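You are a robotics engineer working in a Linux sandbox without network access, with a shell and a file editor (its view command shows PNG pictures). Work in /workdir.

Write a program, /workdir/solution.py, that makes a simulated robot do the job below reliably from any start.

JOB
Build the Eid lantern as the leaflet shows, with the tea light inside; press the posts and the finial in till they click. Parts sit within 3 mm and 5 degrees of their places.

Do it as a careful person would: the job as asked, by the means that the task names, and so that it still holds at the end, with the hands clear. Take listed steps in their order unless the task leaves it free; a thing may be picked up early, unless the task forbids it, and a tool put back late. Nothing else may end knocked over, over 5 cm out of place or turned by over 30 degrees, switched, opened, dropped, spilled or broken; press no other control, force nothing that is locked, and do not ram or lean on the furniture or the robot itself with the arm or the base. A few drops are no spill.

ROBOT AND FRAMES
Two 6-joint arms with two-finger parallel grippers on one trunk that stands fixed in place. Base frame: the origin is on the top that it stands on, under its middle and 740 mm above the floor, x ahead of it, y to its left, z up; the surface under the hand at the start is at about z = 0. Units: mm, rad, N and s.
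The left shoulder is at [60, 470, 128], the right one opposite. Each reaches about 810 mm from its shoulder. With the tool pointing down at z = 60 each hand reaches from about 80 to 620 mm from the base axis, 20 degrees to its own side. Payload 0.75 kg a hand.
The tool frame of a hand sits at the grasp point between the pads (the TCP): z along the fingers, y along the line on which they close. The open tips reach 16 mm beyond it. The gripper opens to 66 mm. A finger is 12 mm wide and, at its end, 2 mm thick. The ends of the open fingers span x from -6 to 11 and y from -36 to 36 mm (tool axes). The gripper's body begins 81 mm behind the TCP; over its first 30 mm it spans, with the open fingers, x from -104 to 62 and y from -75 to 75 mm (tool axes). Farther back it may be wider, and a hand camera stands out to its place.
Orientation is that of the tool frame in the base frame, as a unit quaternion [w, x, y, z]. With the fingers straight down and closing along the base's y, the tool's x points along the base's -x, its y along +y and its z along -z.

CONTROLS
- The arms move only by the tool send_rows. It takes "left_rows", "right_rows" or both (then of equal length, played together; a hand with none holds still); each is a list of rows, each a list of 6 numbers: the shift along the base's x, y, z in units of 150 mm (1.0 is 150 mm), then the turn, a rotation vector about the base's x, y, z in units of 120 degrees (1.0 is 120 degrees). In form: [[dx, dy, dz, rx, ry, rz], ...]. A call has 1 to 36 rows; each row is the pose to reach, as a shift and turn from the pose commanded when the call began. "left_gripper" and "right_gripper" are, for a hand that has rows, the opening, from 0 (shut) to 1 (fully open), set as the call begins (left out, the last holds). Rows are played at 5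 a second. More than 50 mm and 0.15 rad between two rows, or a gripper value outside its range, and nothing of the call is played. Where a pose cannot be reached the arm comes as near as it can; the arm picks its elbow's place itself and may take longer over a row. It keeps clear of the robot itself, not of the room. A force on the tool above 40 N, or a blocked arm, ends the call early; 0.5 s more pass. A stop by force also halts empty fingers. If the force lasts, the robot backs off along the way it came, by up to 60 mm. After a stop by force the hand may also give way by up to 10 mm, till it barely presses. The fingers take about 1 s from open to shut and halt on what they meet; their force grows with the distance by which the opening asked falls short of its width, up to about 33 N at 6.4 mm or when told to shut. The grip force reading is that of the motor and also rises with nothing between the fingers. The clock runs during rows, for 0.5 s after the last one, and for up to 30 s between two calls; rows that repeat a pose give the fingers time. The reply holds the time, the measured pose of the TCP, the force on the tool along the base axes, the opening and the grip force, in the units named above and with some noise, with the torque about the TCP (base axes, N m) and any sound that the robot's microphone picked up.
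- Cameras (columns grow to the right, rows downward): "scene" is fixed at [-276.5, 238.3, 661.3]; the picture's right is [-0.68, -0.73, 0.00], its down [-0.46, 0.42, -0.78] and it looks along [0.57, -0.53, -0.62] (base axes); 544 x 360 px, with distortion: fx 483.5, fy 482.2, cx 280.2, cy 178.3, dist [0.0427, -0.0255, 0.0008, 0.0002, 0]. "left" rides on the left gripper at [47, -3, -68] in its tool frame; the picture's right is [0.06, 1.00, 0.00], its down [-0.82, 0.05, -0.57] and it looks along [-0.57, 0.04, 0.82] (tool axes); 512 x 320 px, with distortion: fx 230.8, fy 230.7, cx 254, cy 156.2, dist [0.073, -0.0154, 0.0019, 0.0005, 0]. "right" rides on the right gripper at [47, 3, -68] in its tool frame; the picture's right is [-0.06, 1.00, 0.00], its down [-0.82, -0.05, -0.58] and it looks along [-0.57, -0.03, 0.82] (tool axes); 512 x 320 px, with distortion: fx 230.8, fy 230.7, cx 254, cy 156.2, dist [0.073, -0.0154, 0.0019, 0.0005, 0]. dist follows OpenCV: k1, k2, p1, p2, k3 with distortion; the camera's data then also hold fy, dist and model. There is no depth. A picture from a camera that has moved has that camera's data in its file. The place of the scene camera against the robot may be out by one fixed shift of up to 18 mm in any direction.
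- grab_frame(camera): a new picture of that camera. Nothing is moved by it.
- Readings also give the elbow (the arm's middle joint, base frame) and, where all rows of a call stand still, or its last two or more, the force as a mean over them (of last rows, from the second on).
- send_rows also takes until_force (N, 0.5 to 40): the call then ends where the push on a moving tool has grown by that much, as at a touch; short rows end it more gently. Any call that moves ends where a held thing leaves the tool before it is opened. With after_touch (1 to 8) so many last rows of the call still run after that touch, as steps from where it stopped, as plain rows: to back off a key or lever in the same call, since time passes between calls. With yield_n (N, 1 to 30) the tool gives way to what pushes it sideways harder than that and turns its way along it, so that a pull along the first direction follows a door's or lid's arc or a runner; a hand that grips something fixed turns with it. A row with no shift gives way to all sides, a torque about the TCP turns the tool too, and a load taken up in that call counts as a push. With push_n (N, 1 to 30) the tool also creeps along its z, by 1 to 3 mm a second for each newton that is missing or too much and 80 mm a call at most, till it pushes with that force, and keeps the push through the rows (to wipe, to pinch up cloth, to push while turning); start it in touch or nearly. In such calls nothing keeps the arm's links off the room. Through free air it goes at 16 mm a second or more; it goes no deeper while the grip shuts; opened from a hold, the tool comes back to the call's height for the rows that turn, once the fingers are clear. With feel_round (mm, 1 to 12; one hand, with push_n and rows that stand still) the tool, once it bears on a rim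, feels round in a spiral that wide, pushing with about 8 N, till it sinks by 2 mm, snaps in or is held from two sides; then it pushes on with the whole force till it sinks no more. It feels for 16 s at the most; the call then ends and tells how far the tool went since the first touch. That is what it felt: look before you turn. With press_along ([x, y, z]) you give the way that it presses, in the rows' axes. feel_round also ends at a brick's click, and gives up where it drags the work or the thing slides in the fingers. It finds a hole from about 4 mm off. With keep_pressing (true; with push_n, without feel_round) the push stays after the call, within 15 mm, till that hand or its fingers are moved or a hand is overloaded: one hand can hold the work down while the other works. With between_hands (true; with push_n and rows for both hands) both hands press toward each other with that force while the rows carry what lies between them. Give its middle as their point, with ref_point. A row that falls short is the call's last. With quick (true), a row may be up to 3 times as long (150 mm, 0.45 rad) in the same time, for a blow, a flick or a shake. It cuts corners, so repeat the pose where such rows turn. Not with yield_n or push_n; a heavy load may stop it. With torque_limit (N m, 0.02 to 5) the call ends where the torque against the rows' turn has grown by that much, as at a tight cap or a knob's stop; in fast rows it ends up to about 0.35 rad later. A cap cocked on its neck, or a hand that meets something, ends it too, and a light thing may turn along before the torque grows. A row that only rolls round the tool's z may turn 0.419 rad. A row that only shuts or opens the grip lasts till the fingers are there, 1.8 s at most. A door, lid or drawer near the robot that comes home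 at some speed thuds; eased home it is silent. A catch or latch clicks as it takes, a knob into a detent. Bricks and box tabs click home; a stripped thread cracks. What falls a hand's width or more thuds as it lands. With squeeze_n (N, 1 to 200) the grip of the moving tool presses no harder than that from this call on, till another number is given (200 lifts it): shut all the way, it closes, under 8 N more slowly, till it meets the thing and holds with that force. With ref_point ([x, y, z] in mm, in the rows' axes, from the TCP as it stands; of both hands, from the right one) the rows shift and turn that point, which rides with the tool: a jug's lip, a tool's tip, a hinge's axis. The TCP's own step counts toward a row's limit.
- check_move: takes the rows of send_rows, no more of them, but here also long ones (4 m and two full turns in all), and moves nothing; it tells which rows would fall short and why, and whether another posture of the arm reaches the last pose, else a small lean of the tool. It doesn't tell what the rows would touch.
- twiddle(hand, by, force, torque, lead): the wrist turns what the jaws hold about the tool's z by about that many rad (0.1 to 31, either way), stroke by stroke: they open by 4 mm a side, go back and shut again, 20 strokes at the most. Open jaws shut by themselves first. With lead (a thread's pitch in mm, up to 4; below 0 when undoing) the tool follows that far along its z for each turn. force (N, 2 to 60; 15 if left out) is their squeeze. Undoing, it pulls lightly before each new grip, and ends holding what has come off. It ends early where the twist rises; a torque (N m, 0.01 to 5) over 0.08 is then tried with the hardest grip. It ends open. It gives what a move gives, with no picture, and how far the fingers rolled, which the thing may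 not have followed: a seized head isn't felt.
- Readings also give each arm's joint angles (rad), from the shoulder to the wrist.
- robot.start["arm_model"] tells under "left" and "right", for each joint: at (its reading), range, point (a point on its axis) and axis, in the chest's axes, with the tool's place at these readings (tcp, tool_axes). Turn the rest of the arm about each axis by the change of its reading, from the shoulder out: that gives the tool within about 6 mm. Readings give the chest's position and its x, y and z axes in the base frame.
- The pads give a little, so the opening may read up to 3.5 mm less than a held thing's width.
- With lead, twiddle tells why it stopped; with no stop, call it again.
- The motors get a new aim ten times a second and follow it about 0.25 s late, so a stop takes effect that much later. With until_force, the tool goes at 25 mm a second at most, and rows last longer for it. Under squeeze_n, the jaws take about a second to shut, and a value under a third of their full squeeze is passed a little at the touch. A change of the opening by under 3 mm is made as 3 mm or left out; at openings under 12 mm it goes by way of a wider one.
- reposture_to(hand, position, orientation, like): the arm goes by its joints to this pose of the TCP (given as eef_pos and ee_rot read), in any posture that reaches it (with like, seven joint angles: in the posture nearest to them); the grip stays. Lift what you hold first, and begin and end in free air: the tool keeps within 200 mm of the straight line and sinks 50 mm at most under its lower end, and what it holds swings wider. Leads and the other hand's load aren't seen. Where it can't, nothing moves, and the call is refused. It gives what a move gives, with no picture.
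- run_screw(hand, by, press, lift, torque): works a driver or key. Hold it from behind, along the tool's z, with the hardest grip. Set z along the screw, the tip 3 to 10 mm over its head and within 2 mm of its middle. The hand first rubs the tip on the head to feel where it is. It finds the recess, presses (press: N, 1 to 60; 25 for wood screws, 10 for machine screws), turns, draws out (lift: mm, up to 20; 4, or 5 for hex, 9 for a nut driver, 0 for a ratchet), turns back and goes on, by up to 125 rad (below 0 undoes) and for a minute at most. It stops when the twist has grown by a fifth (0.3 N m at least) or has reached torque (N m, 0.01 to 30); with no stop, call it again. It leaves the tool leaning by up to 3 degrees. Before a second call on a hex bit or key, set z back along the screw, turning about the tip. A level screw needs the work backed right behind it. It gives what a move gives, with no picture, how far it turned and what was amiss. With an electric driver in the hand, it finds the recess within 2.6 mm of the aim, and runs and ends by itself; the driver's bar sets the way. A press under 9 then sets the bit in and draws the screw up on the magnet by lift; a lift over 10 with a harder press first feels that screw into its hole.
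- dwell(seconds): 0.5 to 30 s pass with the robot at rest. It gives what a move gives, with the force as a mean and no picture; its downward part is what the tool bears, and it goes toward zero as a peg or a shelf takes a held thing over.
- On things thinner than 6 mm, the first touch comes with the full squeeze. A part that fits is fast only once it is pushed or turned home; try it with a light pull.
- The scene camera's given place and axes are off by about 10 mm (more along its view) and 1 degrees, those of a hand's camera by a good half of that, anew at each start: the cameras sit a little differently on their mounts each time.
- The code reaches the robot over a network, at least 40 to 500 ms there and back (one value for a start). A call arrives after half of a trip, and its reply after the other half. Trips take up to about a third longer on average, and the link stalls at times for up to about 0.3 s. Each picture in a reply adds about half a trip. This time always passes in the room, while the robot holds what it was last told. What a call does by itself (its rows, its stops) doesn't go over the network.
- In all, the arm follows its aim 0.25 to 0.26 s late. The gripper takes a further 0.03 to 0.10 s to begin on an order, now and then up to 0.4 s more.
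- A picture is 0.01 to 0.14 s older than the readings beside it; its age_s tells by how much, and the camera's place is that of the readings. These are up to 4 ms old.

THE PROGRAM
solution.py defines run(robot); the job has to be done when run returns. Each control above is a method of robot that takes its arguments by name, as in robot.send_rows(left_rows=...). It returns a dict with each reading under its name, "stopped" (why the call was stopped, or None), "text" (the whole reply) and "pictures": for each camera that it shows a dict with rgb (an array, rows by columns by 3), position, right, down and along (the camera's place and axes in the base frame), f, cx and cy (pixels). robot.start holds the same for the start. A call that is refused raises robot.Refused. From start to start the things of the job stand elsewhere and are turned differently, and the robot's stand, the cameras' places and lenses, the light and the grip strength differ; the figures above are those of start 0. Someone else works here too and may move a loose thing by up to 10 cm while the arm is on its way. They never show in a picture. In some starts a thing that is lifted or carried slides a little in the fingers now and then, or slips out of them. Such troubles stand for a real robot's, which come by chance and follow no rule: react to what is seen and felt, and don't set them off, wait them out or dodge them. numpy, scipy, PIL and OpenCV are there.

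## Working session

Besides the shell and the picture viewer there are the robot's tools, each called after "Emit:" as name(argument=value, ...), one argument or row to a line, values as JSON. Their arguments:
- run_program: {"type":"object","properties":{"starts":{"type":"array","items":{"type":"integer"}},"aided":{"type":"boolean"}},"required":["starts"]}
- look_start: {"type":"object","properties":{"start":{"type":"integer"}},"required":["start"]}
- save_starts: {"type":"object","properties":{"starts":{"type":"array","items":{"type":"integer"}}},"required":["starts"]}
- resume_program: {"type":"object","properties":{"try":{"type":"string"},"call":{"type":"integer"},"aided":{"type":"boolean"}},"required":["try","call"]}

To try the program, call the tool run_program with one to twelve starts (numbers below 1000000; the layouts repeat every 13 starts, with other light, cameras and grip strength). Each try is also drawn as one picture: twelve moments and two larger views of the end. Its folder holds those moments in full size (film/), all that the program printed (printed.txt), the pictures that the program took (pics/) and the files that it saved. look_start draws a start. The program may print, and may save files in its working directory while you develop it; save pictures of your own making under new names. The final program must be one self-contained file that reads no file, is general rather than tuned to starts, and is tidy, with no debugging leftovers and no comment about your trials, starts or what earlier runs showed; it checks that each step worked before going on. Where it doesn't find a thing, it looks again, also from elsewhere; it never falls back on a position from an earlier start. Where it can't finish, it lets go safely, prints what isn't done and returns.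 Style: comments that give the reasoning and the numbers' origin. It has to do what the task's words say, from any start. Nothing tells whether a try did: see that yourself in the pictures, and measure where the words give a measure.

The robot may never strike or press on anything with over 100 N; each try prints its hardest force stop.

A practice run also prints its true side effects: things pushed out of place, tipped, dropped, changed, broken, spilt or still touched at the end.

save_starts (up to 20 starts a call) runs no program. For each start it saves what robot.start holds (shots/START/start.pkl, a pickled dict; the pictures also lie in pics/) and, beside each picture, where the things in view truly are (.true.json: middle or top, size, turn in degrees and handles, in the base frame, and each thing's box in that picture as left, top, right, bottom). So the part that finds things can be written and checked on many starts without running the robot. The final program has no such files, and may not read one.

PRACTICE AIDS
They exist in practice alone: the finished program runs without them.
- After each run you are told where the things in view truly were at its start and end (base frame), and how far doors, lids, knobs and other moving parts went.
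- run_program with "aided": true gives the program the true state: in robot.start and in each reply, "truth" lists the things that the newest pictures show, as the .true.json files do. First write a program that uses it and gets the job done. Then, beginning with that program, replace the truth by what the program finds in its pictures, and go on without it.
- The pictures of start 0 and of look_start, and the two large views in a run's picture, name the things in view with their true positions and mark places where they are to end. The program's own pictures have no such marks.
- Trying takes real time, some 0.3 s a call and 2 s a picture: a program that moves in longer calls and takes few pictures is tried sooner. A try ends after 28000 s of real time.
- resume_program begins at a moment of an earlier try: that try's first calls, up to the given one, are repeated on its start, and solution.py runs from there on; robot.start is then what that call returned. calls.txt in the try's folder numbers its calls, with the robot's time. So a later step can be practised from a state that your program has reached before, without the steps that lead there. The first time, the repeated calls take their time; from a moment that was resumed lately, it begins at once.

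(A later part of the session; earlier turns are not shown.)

```bash
cd /workdir && cat src/g_job.py
```

```text
# ---------------------------------------------------------------- grips and seats

QUARTERS = np.arange(4) * 90 * DEG
HALVES = QUARTERS[::2]
ALL_ROUND = np.arange(24) * 15 * DEG


class Grip:
    """How a part is taken: its width between the pads, their opening on the way to it, and a function
    that lists the tool's poses for the part's pose. Grips are deep, since a part may slide down."""

    def __init__(self, width, opening, poses):
        self.width, self.opening, self.poses = width, opening, poses


class Seat:
    """A part's pose on another thing, the turns about its z that are as good, and the height above it
    at which a near miss leaves the part."""

    def __init__(self, on, T, turns, rim):
        self.on, self.pose, self.turns, self.rim = on, T, turns, rim


def pinch(point, heading, lean=0.0):
    """The tool's pose with its fingertips at a point."""
    return shift(*point) @ aimed(heading, lean * DEG) @ shift(*-FINGERTIP)


def post_poses(T):
    return [T @ pinch((0, 0, POST_LENGTH - 25), heading, lean) for heading in QUARTERS for lean in range(0, 25, 4)]


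def panel_poses(T):
    """It leans in its slot, and the fingers will set it upright. The camera has to see past its near
    edge; the more the hand must lean for reach, the nearer to that edge it grips."""
    T = flat(*T[:2, 3], yaw_of(T), T[2, 3])
    return [T @ turn(Z * a) @ pinch((max(22 - 0.7 * lean, 10) - PANEL_WIDTH / 2, 0, PANEL_HEIGHT - 20), 0, lean)
            for a in HALVES for lean in range(0, 45, 4)]


def tea_light_poses(T, headings=ALL_ROUND, leans=(0,), height=RING_HEIGHT):
    """As low on its wall as the ring will let the fingertips go."""
    return [pinch(T[:3, 3] + (height + abs(lean) / 10) * Z, heading, lean) @ shift(x=1.5)
            for heading in headings for lean in leans]


def roof_poses(T):
    return [T @ pinch((0, 0, COLLAR_TOP - 16), heading, lean) for heading in QUARTERS for lean in (0, 8, 16, 24)]


def finial_poses(T, leans=(32,), ways=(np.pi,), rolls=(0, 14, -14)):
    """High on the barrel, with the tips 5 mm past its axis. It has to be stood up by a quarter turn, so
    the hand leans a third of that toward the peg, and will lean the rest the other way over the roof."""
    x, y, z = apply(T, (0, 0, 12))
    along = flat(x, y, np.arctan2(T[1, 2], T[0, 2]), z)
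    return [along @ turn(X * roll * DEG) @ pinch((0, 0, 0), way, lean) @ shift(z=5)
            for way in ways for lean in leans for roll in rolls]


POST_GRIP, PANEL_GRIP, ROOF_GRIP = Grip(16, 36, post_poses), Grip(2, 20, panel_poses), Grip(28, 50, roof_poses)
TEA_LIGHT_GRIP, FINIAL_GRIP = Grip(38, 62, tea_light_poses), Grip(18, 27, finial_poses)
# For fetching them out of a tight spot, any grip will do.
TEA_LIGHT_ANYHOW = Grip(38, 56, lambda T: tea_light_poses(T, leans=(0, 12, -12, 24, -24, 36)))
FINIAL_ANYHOW = Grip(18, 27, lambda T: finial_poses(T, range(-30, 31, 15), HALVES, range(-28, 29, 14)))


def squared(T, flats):
    """A thing's pose in the tool frame once the pads have shut on it: its axis lies between them,
    and with `flats` a pair of its faces lies against them."""
    axis = T[:3, 2]
    T = shift(*FINGERTIP) @ turn(np.cross(axis, unit(axis * (1, 0, 1)))) @ shift(*-FINGERTIP) @ T
    if flats:
        T = T @ turn(Z * wrap(np.arctan2(T[1, 1], T[1, 0]), 90 * DEG))
    return shift(y=-T[1, 3]) @ T


# ---------------------------------------------------------------- taking parts and putting them down

class Handling(Bench):
    JOSTLED = spread([1.5, 1.5, 0], [0, 0, 0.8])
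    # The pads keep a part in their plane to a few tenths; within it, it may sit anyhow.
    IN_GRIP = spread([1, 0.2, 1], [0.35, 1.5, 0.35])
    CREEP = spread([0.3, 0.05, 0.5], [0.05, 0.3, 0.05])
    SLID = spread([1.5, 0.15, 2.5], [0.3, 4, 0.3])
    SLID_IF_ROUND = spread([1.5, 0.3, 2.5], [1, 4, 2])

    def see(self, *things):
        """Learn from a new picture. Returns those of the things that it does not show."""
        picture = self.arm.look()
        if self.held:
            self.follow_slide(picture)
        missing = self.study(picture, *things)
        if not missing:
            return []
        for root in {thing.root() for thing in missing} - {self.held}:
            self.world.doubt(root, 2 * self.JOSTLED)
        return self.study(picture, *things)

    def follow_slide(self, picture):
        """The held part may have slid down in the fingers. Its long edges would hide that from a plain
        fit, so lower places are tried, and one is taken if its edges fit clearly better there."""
        part, world = self.held, self.world
        world.doubt(part, self.CREEP)
        best, cov, fit = part.pose, world.cov.copy(), world.fit(picture, [part])
        quality, count, kept = fit.quality[0] + 0.03, fit.counts[part], part.pose
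        flats = part in self.posts + self.panels
        for drop in (1, 5, 9, 13):
            T = shift(*-drop * self.arm.tool()[2, :3]) @ squared(kept, flats)
            world.put(part, T, self.SLID if flats else self.SLID_IF_ROUND, self.arm)
            fit = world.fit(picture, [part])
            if fit.quality[0] > quality and fit.counts[part] > 0.6 * count and fit.shows(part):
                best, quality = moved(part.pose, fit.x[-6:]), fit.quality[0]
        part.pose, world.cov = best, cov
        if best is not kept:
            world.doubt(part, self.IN_GRIP)

    def jostled(self, thing):
        """A thing may have slid a little since it was last seen, and panels may lean the other way."""
        self.world.doubt(thing, self.JOSTLED)
        for panel in self.panels:
            if panel.on is thing is self.rack:
                self.world.doubt(panel, spread([0.3, 0.5, 0], [2, 0, 0.3]))

    def over(self, seat, height, a=0.0):
        return self.world.where(seat.on) @ seat.pose @ flat(0, 0, a, height)

    def way_to(self, part, grip, T, seat=None, ignore=(), coming=(), room=4):
        """Which of a grip's poses is best for a part at T; None if there is none. The hand is to reach the
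        seat with it, and to be 12 mm clear of obstacles yet to come, as pressing drags the base that far."""
        obstacles, poses = self.obstacles([part, *ignore]), grip.poses(T)

        def suits(k):
            ends = [self.over(seat, seat.rim, a) @ inv(T) @ poses[k] for a in seat.turns] if seat else []
            return (all(self.best([poses[k]], grip.opening, cloud, 12) is not None for cloud in coming)
                    and (not seat or self.best(ends, grip.width, obstacles, 6, 30) is not None))
        # What it lies on is no obstacle, as the grips are made to stay just clear of that.
        under = (np.linalg.norm(obstacles[:, :2] - T[:2, 3], axis=1) < 6) & (obstacles[:, 2] < T[2, 3] + 5)
        standing = obstacles[obstacles[:, 2] > obstacles[under, 2].max(initial=0) + 1]
        return self.best(poses, grip.opening, standing, room, suits=suits)

    def pick(self, part, grip, seat=None, ignore=()):
        """Take a part and lift it clear."""
        arm, world, root = self.arm, self.world, part.root()
        for _ in range(4):
            # Where room is scarce, less will do; last of all a fingertip may graze an edge.
            ways = (self.way_to(part, grip, world.where(part), seat, ignore, room=room) for room in (4, 1.5, -1))
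            k = next((k for k in ways if k is not None), None)
            if k is None:
                raise Trouble(f"the hand finds no way to take the {part.name}")

            def above(height):
                return self.reachable(raised(grip.poses(world.where(part))[k], height))
            self.travel(above(60), grip.opening)
            self.jostled(root)
            if any(self.see(root, part) or not arm.straight(above(height)) for height in (20, 7)):
                self.search(root)
                continue
            if not arm.funnel(FINGERTIP, apply(above(0), FINGERTIP), 3.5):
                arm.relax()
            arm.grip(0)
            # The pads give, so the opening reads up to 3.5 mm short; on nothing they read 0.
            if max(grip.width - 4.5, 0.4) < arm.opening < grip.width + 2:
                self.home = Seat(self.rack, part.pose, HALVES, 13) if root is self.rack else None
                T = squared(inv(arm.tool()) @ world.where(part), part in self.posts + self.panels)
                world.put(part, T, self.IN_GRIP, arm)
                self.held = part
                around = apply(inv(world.where(part)), self.obstacles())
                lift = next(h for h in range(22, 400, 10) if part.shape.distance(around - h * world.where(part)[2, :3]) > 6)
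                arm.straight(self.reachable(raised(arm.tool(), lift)), 10, free=False)
                return
            arm.grip(grip.opening)
        raise Trouble(f"the {part.name} could not be gripped")

    def let_go(self, T, on, opening, play):
        """Open and rise. The part is then thought to be at T on what carries it, give or take `play`."""
        if self.arm.opening < opening - 3:
            self.arm.relax()
            self.arm.grip(opening)
        self.world.put(self.held, T, play, on)
        self.held = None
        self.rise(45)
        self.jostled(self.base)

    def set_down(self, grip, ignore=(), coming=()):
        """Put the held part on the nearest free spot where there will be ample room to take it by `grip`."""
        arm, part, obstacles = self.arm, self.held, self.obstacles()
        here, radius = self.world.where(part)[:2, 3], np.abs(part.shape.corners).max() + 15
        spots = [np.array([x, y]) for x in range(130, 520, 25) for y in range(-600, -80, 25)]
        for spot in sorted(spots, key=lambda p: np.linalg.norm(p - here)):
            inward = arm.shoulder[:2] - spot
            near = obstacles[np.linalg.norm(obstacles[:, :2] - spot, axis=1) < radius, 2]
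            # It has to be the bare table, or the bare board.
            if not 220 < np.linalg.norm(inward) < 490 or (np.abs(near - BOARD_TOP) > 0.2).any():
                continue
            lies = [flat(*spot, np.arctan2(inward[1], inward[0]) + a, near.max(initial=0)) @ part.shape.rest
                    for a in ALL_ROUND[::2]]

            def suits(k):
                return self.way_to(part, grip, lies[k], None, ignore, coming, 12) is not None
            # A round part suits in all its turns or in none.
            if not part.shape.repeats and not suits(0):
                continue
            standing = obstacles[obstacles[:, 2] > BOARD_TOP + 1]
            k = self.best([T @ inv(part.pose) for T in lies], grip.opening, standing, suits=suits)
            if k is not None:
                self.travel(raised(lies[k] @ inv(part.pose), 25))
                self.see(part)
                arm.straight(raised(lies[k] @ inv(part.pose), 8), 10)
                arm.funnel(part.pose[:3, 3], lies[k][:3, 3] - 3 * Z)
                return self.let_go(lies[k], None, grip.opening, self.sweep_spread[part] * (1, 1, 0.1, 1, 1, 1))
        raise Trouble(f"there is no free spot for the {part.name}")

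    def hover(self, seat, a, looks):
        """Bring the held part over its seat by way of some (sideways, height) looks. Returns what they miss."""
        for n, (y, height) in enumerate(looks):
            T = self.over(seat, seat.rim + height, a) @ inv(self.held.pose)
            if y:
                views = [T @ shift(abs(y) / 4, y * share) for share in (1, 0.8, 0.6)]
                self.travel(next((U for U in views if self.arm.joints_for(U) is not None), self.reachable(views[0])))
            elif n:
                self.arm.straight(T, 10)
            else:
                self.travel(T)
            if not n:
                self.jostled(seat.on.root())
            missing = self.see(seat.on, self.held)
            if missing:
                return missing
        if y:
            self.travel(self.over(seat, seat.rim + 25, a) @ inv(self.held.pose))
            self.arm.straight(self.over(seat, seat.rim + 10, a) @ inv(self.held.pose), 10)
        return []

    def enter(self, seat, opening, goal, newtons, looks=((0, 22), (0, 9)), ignore=()):
        """Lower the held part to `goal` mm above its seat and press with so many newtons; with none, it has
        to get there freely. It is in once a picture shows it clearly below the rim, or the fingertips down
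        on the rim; else it is tried again, also a little aside. Returns the turn that was used."""
        arm, world, part = self.arm, self.world, self.held
        low = part.shape.corners[:, 2].min()
        for aside in (0, 0, 0.5, -0.5, 0, 1, -1):
            ends = [self.over(seat, seat.rim, a) @ inv(part.pose) for a in seat.turns]
            k = self.best(ends, opening, self.obstacles(ignore), 2.5)
            if k is None:
                raise Trouble(f"the hand finds no way to bring the {part.name} to its place")
            missing = self.hover(seat, seat.turns[k], looks)
            if seat.on in missing:
                self.search(seat.on.root())
            if missing:
                continue
            tip = apply(part.pose, (0, 0, low))
            for height, give in ((seat.rim + 1.5, 6), (goal, 2.5)):
                freely = arm.funnel(tip, apply(self.over(seat, height + low), (0, aside, 0)), 2.5, give)
            if newtons:
                arm.push(tip, newtons)
            world.doubt(part, self.IN_GRIP)
            self.jostled(seat.on.root())
            self.see(part) if part is self.roof else self.see(seat.on, part)
            height, tips = apply(inv(self.over(seat, 0)) @ arm.tool(), [part.pose[:3, 3], FINGERTIP])[:, 2]
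            if (newtons or freely) and (height < max(seat.rim - 3.5, (seat.rim + goal) / 2) or tips < seat.rim + 1.5):
                return seat.turns[k]
            arm.relax()
            arm.straight(raised(arm.tool(), max(seat.rim - height, 0) + 15), 10, free=False)
        raise Trouble(f"the {part.name} does not go into its place")

    def click(self, clicks):
        """Press the held part ever harder till the microphone has heard more than so many clicks, and open
        the hand. The force is taken off slowly, since a jerk can pop the part out again."""
        arm, part = self.arm, self.held
        for _ in range(3):
            for newtons in range(12, 31, 4):
                if arm.clicks <= clicks:
                    arm.push(part.pose[:3, 3], newtons)
            arm.relax(10)
            arm.grip(36)
            if arm.clicks > clicks:
                return
            # The fingers may have borne on what is under the part, so they take it higher up.
            place = self.world.where(part)
            arm.straight(raised(arm.tool(), 3), 10)
            arm.grip(0)
            part.pose = inv(arm.tool()) @ place
        self.let_go(place, None, 36, self.SLID)
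        raise Trouble(f"the {part.name} does not click")

    def sits(self, part, seat, views):
        """Whether the first of these views that shows a part shows it within 2.5 mm and 3 degrees of its seat."""
        for T in map(self.reachable, views):
            if self.arm.joints_for(T) is not None:
                self.travel(T)
                if not self.see(self.base, part):
                    off = inv(seat.pose) @ part.pose
                    return np.linalg.norm(off[:3, 3]) < 2.5 and tilt_of(off) < 3 * DEG
        raise Lost(f"the {part.name} is not seen in its place")


# ---------------------------------------------------------------- the job

class Job(Handling):
    FAST = spread([0.1] * 3, [0.1, 0.1, 0.3])

    def plan(self):
        """Every part's seat, in the leaflet's order.

        The hand will stand the finial up pointing square to the green panels, and its wrist can't do
        that along the line from the shoulder. So the purple panels are to face more nearly that way."""
        x, y, _ = abs(apply(inv(self.base.pose), self.arm.shoulder))
        purple = 0.0 if y > x else 90 * DEG
        self.seats = {post: Seat(self.base, socket, QUARTERS, PEG_LENGTH) for post, socket in zip(self.posts, SOCKETS)}
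        self.seats[self.tea_light] = Seat(self.base, shift(z=BASE_TOP), QUARTERS, RING_HEIGHT)
        panels = sorted(self.panels, key=lambda panel: panel.shape is not PANELS["purple"])
        for panel, side in zip(panels, purple + QUARTERS[[0, 2, 1, 3]]):
            self.seats[panel] = Seat(self.base, turn(Z * side) @ shift(y=42, z=BASE_TOP), HALVES, POST_LENGTH)
        self.seats[self.roof] = Seat(self.base, shift(z=POST_TOP - EAVE_DEPTH), QUARTERS, EAVE_DEPTH)
        self.seats[self.finial] = Seat(self.roof, flat(0, 0, purple + 90 * DEG, COLLAR_TOP), HALVES, FINIAL_PEG)

    def free(self, part):
        """Move a small part aside if the hand won't be able to take it once the earlier parts are in."""
        grip, anyhow = (FINIAL_GRIP, FINIAL_ANYHOW) if part is self.finial else (TEA_LIGHT_GRIP, TEA_LIGHT_ANYHOW)
        order = list(self.seats)
        earlier = [t for t in order[:order.index(part)] if t.root() is not self.base]
        coming = [apply(self.over(self.seats[t], 0), t.shape.cloud()) for t in earlier]
        if self.way_to(part, grip, self.world.where(part), None, earlier, coming) is None:
            self.pick(part, anyhow)
            self.set_down(grip, earlier, coming)
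        return True

    def set_post(self, post):
        seat = self.seats[post]
        self.pick(post, POST_GRIP, seat)
        clicks = self.arm.clicks
        self.enter(seat, 36, 5, 8)
        self.click(clicks)
        self.let_go(seat.pose, self.base, 36, self.FAST)
        return True

    def set_tea_light(self, light):
        """Square to the base, the hand's body passes between the posts."""
        seat = self.seats[light]
        if light.on is self.base:
            square_on = Grip(38, 52, lambda T: tea_light_poses(T, yaw_of(self.base.pose) + QUARTERS, height=9))
            self.pick(light, square_on, ignore=self.posts)
        else:
            self.free(light)
            self.pick(light, TEA_LIGHT_GRIP)
        # It is round, so it is counted as turned the way that the hand holds it.
        light.pose = light.pose @ turn(Z * -yaw_of(aimed(0) @ light.pose))
        self.enter(seat, 44, 0.5, 3, ignore=self.posts + [self.base])
        self.let_go(seat.pose, self.base, 45, spread([1, 1, 2], [3, 3, 0.01]))
        return self.sits(light, seat, [raised(self.arm.tool(), h) for h in (0, 40)])

    def set_panel(self, panel):
        arm, world, seat = self.arm, self.world, self.seats[panel]
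        self.pick(panel, PANEL_GRIP, seat)
        a = self.enter(seat, 2, POST_LENGTH - 14, 0)
        # It goes down till it stands, or till the fingers are about to meet a post.
        posts = np.vstack([apply(world.where(post), POST.cloud()) for post in self.posts])
        lowest = next(h for h in range(0, 200, 2)
                      if self.clearance(self.over(seat, h, a) @ inv(panel.pose), posts, load=False) > 1)
        arm.funnel(panel.pose[:3, 3], self.over(seat, lowest + 1)[:3, 3], 15, 6)
        self.let_go(seat.pose, self.base, 16, spread([0.3, 0.3, 3], [0.2, 0.2, 0.2]))
        # Its height shows only from the side.
        across = self.over(seat, 0)[:3, 1]
        return self.sits(panel, seat, [shift(*across * way) @ arm.tool() for way in (-70, 70, -45, 45)])

    def set_roof(self, roof):
        """The roof hides the lantern from the hand's camera, so that is looked at from both sides."""
        seat = self.seats[roof]
        self.pick(roof, ROOF_GRIP, seat)
        self.enter(seat, 50, 0, 4, ((110, 35), (-110, 35)))
        self.let_go(seat.pose, self.base, 44, spread([1.5, 1.5, 2.5], [2, 2, 1.5]))
        return self.sits(roof, seat, [self.arm.tool() @ shift(y=way) for way in (125, -125, 90, -90)])

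    def set_finial(self, finial):
        seat = self.seats[finial]
        self.free(finial)
        self.pick(finial, FINIAL_GRIP, seat)
        self.world.doubt(finial, spread([0, 0, 0], [4, 1, 2]))
        clicks = self.arm.clicks
        self.enter(seat, 20, 3, 5)
        self.click(clicks)
        self.let_go(seat.pose, self.roof, 36, self.FAST)
        return True

    def steps(self):
        setters = {POST: self.set_post, TEA_LIGHT: self.set_tea_light, ROOF: self.set_roof, FINIAL: self.set_finial}
        return ([(self.free, self.tea_light), (self.free, self.finial)]
                + [(setters.get(part.shape, self.set_panel), part) for part in self.seats])

    def do(self, step, part):
        """Repeat a step till it reports success, finding the part again if it is lost on the way."""
        for _ in range(4):
            try:
                if step(part):
                    return
            except Lost:
                self.held = None
                self.search(part)
        raise Trouble(f"the {part.name} does not stay in its place")
```

```bash
cd /workdir && cat src/e_world.py src/f_eyes.py
```

```text
# ---------------------------------------------------------------- where things are

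class Thing:
    """A shape with its pose on what carries it: the table (None), another thing, or the arm."""

    def __init__(self, name, shape, slot):
        self.name, self.shape, self.slot = name, shape, slot
        self.pose, self.on = None, None

    def root(self):
        return self.on.root() if isinstance(self.on, Thing) else self


class World:
    """The things' poses and the arm's errors, with one covariance for all (an extended Kalman filter).

    Every picture so improves both, and most of all the place of a held part against its target."""

    def __init__(self, arm):
        self.arm, self.things = arm, []
        self.cov = np.diag(arm.ERROR_SPREAD ** 2)
        self.last_q = arm.q

    def add(self, name, shape):
        thing = Thing(name, shape, len(self.cov) + np.arange(6))
        self.cov = np.pad(self.cov, (0, 6))
        self.things.append(thing)
        return thing

    def put(self, thing, T, spread, on=None):
        """Start afresh with a thing."""
        thing.pose, thing.on = T, on
        self.cov[thing.slot] = 0
        self.cov[:, thing.slot] = 0
        self.doubt(thing, spread)

    def doubt(self, thing, spread):
        """Let a thing have shifted and turned by so much: a held one in the tool's frame, any other in its own."""
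        effect = np.eye(6)
        if thing.on is self.arm:
            effect[:3, 3:] = np.cross(np.eye(3), thing.pose[:3, 3]).T
        else:
            effect[:3, :3] = effect[3:, 3:] = thing.pose[:3, :3]
        self.cov[np.ix_(thing.slot, thing.slot)] += effect * np.square(spread) @ effect.T

    def where(self, thing):
        carrier = np.eye(4) if thing.on is None else self.arm.tool() if thing.on is self.arm else self.where(thing.on)
        return carrier @ thing.pose

    def known(self, thing):
        return thing.pose is not None and (thing.on in (None, self.arm) or self.known(thing.on))

    def fit(self, picture, wanted, reach=20.0):
        """Fit the wanted things to a picture, changing nothing yet."""
        arm = self.arm
        free = list(dict.fromkeys(list(wanted) + [t.root() for t in wanted]))
        shown = list(wanted) + [t for t in self.things if self.known(t) and t not in wanted]
        slots = np.concatenate([np.arange(len(arm.errors))] + [t.slot for t in free])
        part = {t: slice(len(arm.errors) + 6 * k, len(arm.errors) + 6 * k + 6) for k, t in enumerate(free)}
        fingers = fingers_in(picture, arm.mount, picture.opening)

        def scene(x):
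            to_camera = {arm: inv(arm.mount), None: inv(arm.camera(picture, arm.errors + x[:len(arm.errors)]))}

            def place(t):
                if t not in to_camera:
                    to_camera[t] = place(t.on) @ (moved(t.pose, x[part[t]]) if t in part else t.pose)
                return to_camera[t]
            return [(picture, t.shape, place(t), t in wanted) for t in shown] + fingers

        # What the error model leaves out grows with the way that the joints have come since the last fit.
        cov = self.cov.copy()
        way = np.linalg.norm(picture.q - self.last_q)
        seat = np.arange(len(arm.errors) - 6, len(arm.errors))
        cov[seat, seat] += np.repeat([0.4, 0.08 * DEG], 3) ** 2 * min(way + 0.02, 1.5)
        fit = Fit(scene, cov[np.ix_(slots, slots)], reach=reach)
        fit.picture, fit.slots, fit.before = picture, slots, cov
        fit.shares = {t: fit.found[i] for i, t in enumerate(wanted)}
        fit.counts = {t: fit.count[i] for i, t in enumerate(wanted)}
        fit.shows = lambda t: fit.counts[t] >= 12 and fit.shares[t] > t.shape.least_share
        return fit

    def keep(self, fit):
        """Take a fit over. What was not in it follows as far as its errors go together with those that were."""
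        inner = fit.before[np.ix_(fit.slots, fit.slots)]
        gain = np.linalg.solve(inner, fit.before[fit.slots]).T
        change = gain @ fit.x
        cov = fit.before - gain @ (inner - fit.cov) @ gain.T
        self.cov, self.last_q = (cov + cov.T) / 2, fit.picture.q
        self.arm.errors = self.arm.errors + change[:len(self.arm.errors)]
        for thing in self.things:
            if thing.pose is not None:
                thing.pose = moved(thing.pose, change[thing.slot])


class Plan:
    """The table from above, put together from pictures: colour maps at any height on a 2.5 mm grid."""

    CELL = 2.5

    def __init__(self, arm, pictures, low, high, held=None):
        self.low = np.array(low, float)
        self.xy = np.stack(np.meshgrid(*[np.arange(a, b, self.CELL) for a, b in zip(low, high)]), -1)
        self.views, self._maps = [], {}
        for picture in pictures:
            free = np.ones(picture.rgb.shape[:2], np.float32)
            in_view = [item[1:3] for item in fingers_in(picture, arm.mount, picture.opening)]
            for shape, T in in_view + ([(held.shape, inv(arm.mount) @ held.pose)] if held else []):
                for _, corners in shape.solids:
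                    ends = apply(T, corners)
                    lines = np.vstack([np.linspace(a, ends, 12).reshape(-1, 3) for a in ends])
                    outline = picture.project(lines[lines[:, 2] > 6]).clip(-2000, 2000)
                    cv2.fillConvexPoly(free, cv2.convexHull(outline.astype(np.int32)), 0)
            self.views.append((picture, inv(arm.camera(picture)), cv2.erode(free, np.ones((7, 7)))))

    def colour(self, colour, z):
        """The mean likeness to a colour at height z, and where any picture shows that level."""
        if (colour, z) not in self._maps:
            total = weight = 0
            for picture, to_camera, free in self.views:
                points = apply(to_camera, np.dstack([self.xy, np.full(self.xy.shape[:2], z)]))
                pixels = picture.project(points)
                # Steep views count most, since tall things hide least in them.
                steep = (inv(to_camera)[2, 3] - z) / np.linalg.norm(points, axis=2)
                shows = picture.sample(pixels, free) * picture.inside(pixels, 1) * (points[..., 2] > 20) * steep ** 6
                total, weight = total + shows * picture.sample(pixels, picture.map(colour)), weight + shows
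            self._maps[colour, z] = (total / np.maximum(weight, 1e-6)).astype(np.float32), weight > 0.01
        return self._maps[colour, z]

    def sweep(self, shape, floor=0.0, allowed=True, most=3):
        """The best places for a shape by its colour patches, as (score up to 1, pose), the best first."""
        reach = max(np.abs(points[:, :2]).max() for _, points, _ in shape.patches) * 1.45
        half = int(reach / self.CELL) + 1
        yaws = np.linspace(0, shape.repeats, int(shape.repeats * min(reach, 130) / 8) + 1, endpoint=False)
        best, best_yaw = np.full(self.xy.shape[:2], -9.0), np.zeros(self.xy.shape[:2])
        for yaw in yaws:
            score = 0
            for colour, points, weight in shape.patches:
                like, seen = self.colour(colour, points[0, 2] + floor)
                cells = np.round(apply(turn(Z * yaw), points)[:, :2] / self.CELL).astype(int) + half
                kernel = np.zeros((2 * half + 1,) * 2, np.float32)
                np.add.at(kernel, (cells[:, 1], cells[:, 0]), weight / len(cells))
                # What no picture shows neither speaks for a place nor against it.
                score = score + cv2.filter2D(np.where(seen, like, np.float32(0.3)), -1, kernel)
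            best_yaw, best = np.where(score > best, yaw, best_yaw), np.maximum(best, score)
        best = np.where(allowed, best / sum(max(weight, 0) for _, _, weight in shape.patches), -9)
        places = []
        for _ in range(most):
            cell = np.unravel_index(best.argmax(), best.shape)
            places.append((best[cell], flat(*self.xy[cell], best_yaw[cell], floor) @ shape.rest))
            best[np.linalg.norm(self.xy - self.xy[cell], axis=2) < 30] = -9
        return places


# ---------------------------------------------------------------- finding things and getting about

def spread(shifts, degrees):
    return np.r_[shifts, np.array(degrees) * DEG]


def raised(T, height):
    return shift(z=height) @ T


class Bench:
    """The right arm at the table: what it knows of the things, how it finds them, and how it gets about."""

    AREA = ((20, -680), (640, 200))
    # (x, y, z, heading, lean): together these show the whole area from above.
    VIEWS = [(300, -400, 280, 0, -20), (150, -220, 280, 0, -20), (270, -220, 280, 0, -20),
             (380, -220, 270, 0, -15), (290, -100, 260, 60, -10)]
    MORE_VIEWS = [(220, -330, 290, 90, -15), (330, -300, 280, -90, -15), (300, -540, 270, 0, -15),
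                  (200, -60, 260, 90, -5), (400, -120, 240, 30, 0)]
    TRUNK_RADIUS = 45
    ON_TABLE = spread([15, 15, 0.05], [0.01, 0.01, 6])

    def __init__(self, robot):
        self.robot, self.arm = robot, Arm(robot, "right")
        self.world = world = World(self.arm)
        self.base, self.rack = world.add("base", BASE), world.add("rack", RACK)
        self.posts = [world.add("post", POST) for _ in RACK_POSTS]
        self.panels = [world.add("panel", PANELS["green"]) for _ in RACK_PANELS]
        self.tea_light, self.roof = world.add("tea light", TEA_LIGHT), world.add("roof", ROOF)
        self.finial, self.board = world.add("finial", FINIAL), world.add("board", BOARD)
        # How far off a sweep may leave each of them. The small ones may be on the board or half on it.
        self.sweep_spread = {self.base: self.ON_TABLE, self.rack: self.ON_TABLE, self.board: self.ON_TABLE,
                             self.tea_light: spread([4, 4, 5], [1.5, 1.5, 0.01]),
                             self.roof: spread([5, 5, 5], [5, 5, 5]), self.finial: spread([4, 5, 4], [1, 15, 12])}
        self.leaflet, self.held, self.home, self.seats = np.zeros((0, 3)), None, None, {}
        # The robot's own trunk, and this arm's column on its foot plate.
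        column = [circle(75, z) for z in range(0, 200, 20)] + [circle(r, 20, 48) for r in (80, 100)]
        self.body = np.vstack([np.vstack(column) + self.arm.shoulder * (1, 1, 0)]
                              + [circle(self.TRUNK_RADIUS, z) for z in range(0, 200, 20)])

    # ---- finding

    def survey(self):
        arm, world = self.arm, self.world
        other = Arm(self.robot, "left")
        other.follow(other.arc_to(other.joints_for(shift(300, 420, 250) @ aimed(0))), 66)
        pictures = []
        for view in self.VIEWS:
            arm.follow(arm.arc_to(arm.joints_for(self.view_pose(*view))), 66, free=bool(pictures))
            if not pictures:
                arm.wake()
            pictures.append(arm.look())
        arm.gains = table_gains([picture.rgb for picture in pictures])
        for picture in pictures:
            picture.rgb *= arm.gains.astype(np.float32)
        arm.mount, share = find_mount(pictures[1:3], arm.nominal_mount)
        if share < 0.5:
            raise Trouble("the hand's camera does not show the fingers")
        # Till the base has taught the arm's errors, pictures do not fit together, so each is swept alone.
        if not any(self.find(self.base, [pictures[k]]) for k in (2, 3, 1, 0, 4)):
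            self.search(self.base)
        for picture in sorted(pictures, key=lambda p: np.linalg.norm(p.q - world.last_q))[1:]:
            self.study(picture, self.base)
        self.find_leaflet(pictures)
        for post, T in zip(self.posts, RACK_POSTS):
            world.put(post, T, spread([0.3, 0.3, 0.1], [0.3, 0.3, 1]), self.rack)
        for panel, T in zip(self.panels, RACK_PANELS):
            world.put(panel, T, spread([0.5, 0.5, 0.1], [2, 0.1, 0.5]), self.rack)
        for thing in (self.rack, self.roof, self.tea_light, self.finial):
            if not self.find(thing, pictures):
                self.search(thing)
        self.find(self.board, pictures)
        self.read_colours(pictures)

    @staticmethod
    def view_pose(x, y, z, heading, lean):
        return shift(x, y, z) @ aimed(heading * DEG, lean * DEG)

    def find_leaflet(self, pictures):
        """The leaflet is the only wide white thing. It leans back by 20 degrees from its foot, 265 mm high."""
        plan = Plan(self.arm, pictures, (380, -620), (720, 200))
        white = cv2.blur((plan.colour("white", 0)[0] > 0.15).astype(np.float32), (20, 20)) > 0.45
        foot = np.array([plan.xy[row, line.argmax()] for row, line in enumerate(white) if line.sum() > 20])
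        if len(foot) > 20:
            # Its straight foot is taken from the middle of the rows, where nothing stands before it.
            slope = np.median((foot[20:, 0] - foot[:-20, 0]) / (foot[20:, 1] - foot[:-20, 1]))
            x = np.median(foot[:, 0] - slope * foot[:, 1])
            ends = foot[np.abs(x + slope * foot[:, 1] - foot[:, 0]) < 20, 1]
            self.leaflet = np.array([(x + slope * y + 0.364 * z, y, z) for z in range(0, 280, 20)
                                     for y in np.arange(ends.min() - 30, ends.max() + 40, 20)]).reshape(-1, 3)

    def read_colours(self, pictures):
        """The two panels whose faces show the most purple against green are the purple ones."""
        face = np.array([(x, 0, z) for x in np.linspace(-33, 33, 12) for z in np.linspace(25, 92, 12)])
        purple = np.zeros(len(self.panels))
        for k, panel in enumerate(self.panels):
            seen = []
            for picture in pictures:
                to_camera = inv(self.arm.camera(picture))
                points = apply(to_camera @ self.world.where(panel), face)
                pixels = picture.project(points)
                shows = picture.inside(pixels) & (points[:, 2] > 20)
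                for other in self.panels[:k] + self.panels[k + 1:]:
                    back = inv(to_camera @ self.world.where(other))
                    shows &= ~other.shape.hides(back[:3, 3], apply(back, points), 3)
                seen.append([picture.sample(pixels[None], picture.map(c))[0] @ shows for c in ("purple", "green")])
            amounts = np.sum(seen, 0)
            purple[k] = (amounts[0] + 1) / (amounts.sum() + 2)
        for rank, k in enumerate(np.argsort(-purple)):
            colour = "purple" if rank < 2 else "green"
            self.panels[k].name, self.panels[k].shape = colour + " panel", PANELS[colour]

    def find(self, thing, pictures):
        """Sweep the pictures for a loose thing's colours, and try the best places by its edges."""
        world = self.world
        thing.pose = None
        plan = Plan(self.arm, pictures, *self.AREA, self.held)
        allowed = np.linalg.norm(plan.xy, axis=2) > self.TRUNK_RADIUS + 10
        if len(self.leaflet):
            foot = self.leaflet[self.leaflet[:, 2] == 0]
            allowed &= plan.xy[..., 0] < np.interp(plan.xy[..., 1], foot[:, 1], foot[:, 0], np.inf, np.inf)
        for other in (self.base, self.rack) + (() if thing is self.board else (self.roof, self.tea_light)):
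            if other.on is None and world.known(other):
                own = (plan.xy - other.pose[:2, 3]) @ other.pose[:2, :2]
                allowed &= (np.abs(own) > other.shape.corners[:, :2].max(0) + 3).any(2)
        floor = 0 if self.sweep_spread[thing] is self.ON_TABLE else BOARD_TOP / 2
        for score, T in plan.sweep(thing.shape, floor, allowed):
            if score < 0.1:
                break
            world.put(thing, T, self.sweep_spread[thing])
            fits = [world.fit(picture, self.with_load(thing), 10) for picture in pictures]
            fits = sorted((f for f in fits if f.shows(thing)), key=lambda f: -f.shares[thing] * f.counts[thing])
            if fits:
                world.keep(fits[0])
                for fit in fits[1:3]:
                    self.study(fit.picture, thing)
                return True
        thing.pose = None
        return False

    def search(self, thing):
        """Look for a loose thing from high up: first over where it was, then from all the other views."""
        views = self.VIEWS + self.MORE_VIEWS
        if thing.pose is not None:
            x, y = self.world.where(thing)[:2, 3]
            views = sorted(views, key=lambda v: np.hypot(v[0] + 30 - x, v[1] - y))
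        self.rise(200 - self.arm.tool()[2, 3])
        thing.pose, thing.on = None, None
        pictures = []
        for view in views:
            self.travel(self.view_pose(*view), None if self.held else 66)
            pictures.append(self.arm.look())
            if self.find(thing, pictures[-2:]):
                return
        raise Trouble(f"the {thing.name} is nowhere to be seen")

    def with_load(self, *things):
        """These things with all that stands on them or that they stand on."""
        return [t for t in self.world.things if t.root() in [thing.root() for thing in things]]

    def study(self, picture, *needed):
        """Learn from a picture about the needed things. Returns those of them that it does not show;
        one that is hidden counts as shown by two things that stand on it."""
        wanted = self.with_load(*needed)
        while wanted:
            fit = self.world.fit(picture, wanted)
            wrong = [t for t in wanted if fit.counts[t] >= 12 and not fit.shows(t)]
            if not wrong:
                self.world.keep(fit)
                shown = [t for t in wanted if fit.shows(t)]
                return [t for t in needed if t not in shown and sum(s.on is t for s in shown) < 2]
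            wanted.remove(min(wrong, key=fit.shares.get))
        return list(needed)

    # ---- getting about

    def obstacles(self, ignore=()):
        things = [t for t in self.world.things if self.world.known(t) and t is not self.held and t not in ignore]
        return np.vstack([self.leaflet, self.body] + [apply(self.world.where(t), t.shape.cloud()) for t in things])

    def clearance(self, T, obstacles, opening=None, load=True):
        """The room between the obstacles and the hand at T, with its fingers and what it holds."""
        opening = self.arm.opening if opening is None else opening
        parts = [(HAND, np.eye(4))] + [(finger, shift(y=side * opening / 2)) for side, finger in FINGERS]
        if self.held and load:
            parts.append((self.held.shape, self.held.pose))
        near = apply(inv(T), obstacles[np.linalg.norm(obstacles - T[:3, 3], axis=1) < 300])
        if apply(T, HAND.corners)[:, 2].min() < BOARD_TOP + 4:
            return -99
        return min(shape.distance(apply(inv(U), near)) for shape, U in parts)

    def reachable(self, T):
        """T, leant away from the shoulder as little as the arm needs, about the foot of what it holds."""
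        pivot = (T @ self.held.pose if self.held else T)[:3, 3]
        axis = unit(np.cross(pivot - self.arm.shoulder, Z))
        for lean in np.arange(0, 46, 3) * DEG:
            leant = shift(*pivot) @ turn(axis * lean) @ shift(*-pivot) @ T
            if self.arm.joints_for(raised(leant, 5)) is not None:
                return leant
        return T

    def rise(self, height):
        """Straight up by so much, or by as much of it as the arm can."""
        for h in np.arange(height, 0, -10):
            path = self.arm.line_to(self.reachable(raised(self.arm.tool(), h)))
            if path:
                self.arm.follow(path)
                return

    def route(self, T, level, speed):
        """The joints along a way to T: straight up to a height, over in an arc, and straight down."""
        arm = self.arm
        up, down = (self.reachable(raised(U, level - U[2, 3])) if level > U[2, 3] + 10 else None
                    for U in (arm.tool(), T))
        path = [arm.q] if up is None else arm.line_to(up, speed * 0.7)
        over = None if path is None else arm.joints_for(T if down is None else down, path[-1])
        if over is None:
            return None
        last = [] if down is None else arm.line_to(T, speed * 0.7, over)
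        return None if last is None else path[up is None:] + arm.arc_to(over, speed, path[-1]) + last

    def travel(self, T, opening=None):
        """Go to T by the lowest route that passes 15 mm clear of everything, or as clear as its ends are."""
        arm = self.arm
        obstacles, here = self.obstacles(), arm.tool()
        width = max(arm.opening, opening or 0)
        room = min([15] + [self.clearance(U, obstacles, width) - 2.5 for U in (here, T)])
        for level in np.arange(min(here[2, 3], T[2, 3]), 380, 25):
            path = self.route(T, level, 10)
            if path and all(self.clearance(arm.tool(q), obstacles, width) > room for q in path):
                if not arm.follow(self.route(T, level, 45), opening):
                    raise Trouble(f"the arm was stopped on its way ({arm.stopped})")
                return
        raise Trouble(f"there is no free way to {T[:3, 3].round()}")

    def best(self, poses, opening, obstacles, room=4, headroom=25, suits=None):
        """Which of some tool poses is the most upright and least twisted one that has room, can be
        reached, also from above, and `suits` what is to follow; None if there is none."""
        costs = {}
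        for k, T in enumerate(poses):
            q = self.arm.joints_for(T)
            if q is not None and self.arm.joints_for(raised(T, headroom)) is not None:
                costs[k] = 3 * (np.pi - tilt_of(T)) + 0.25 * abs(q[3]) + 0.25 * abs(q[5]) + 2 * (abs(q[4]) < 0.5)
        for k in sorted(costs, key=costs.get):
            if all(self.clearance(raised(poses[k], h), obstacles, opening, False) > room for h in (0, 20, 40, 60)):
                if suits is None or suits(k):
                    return k
        return None
```

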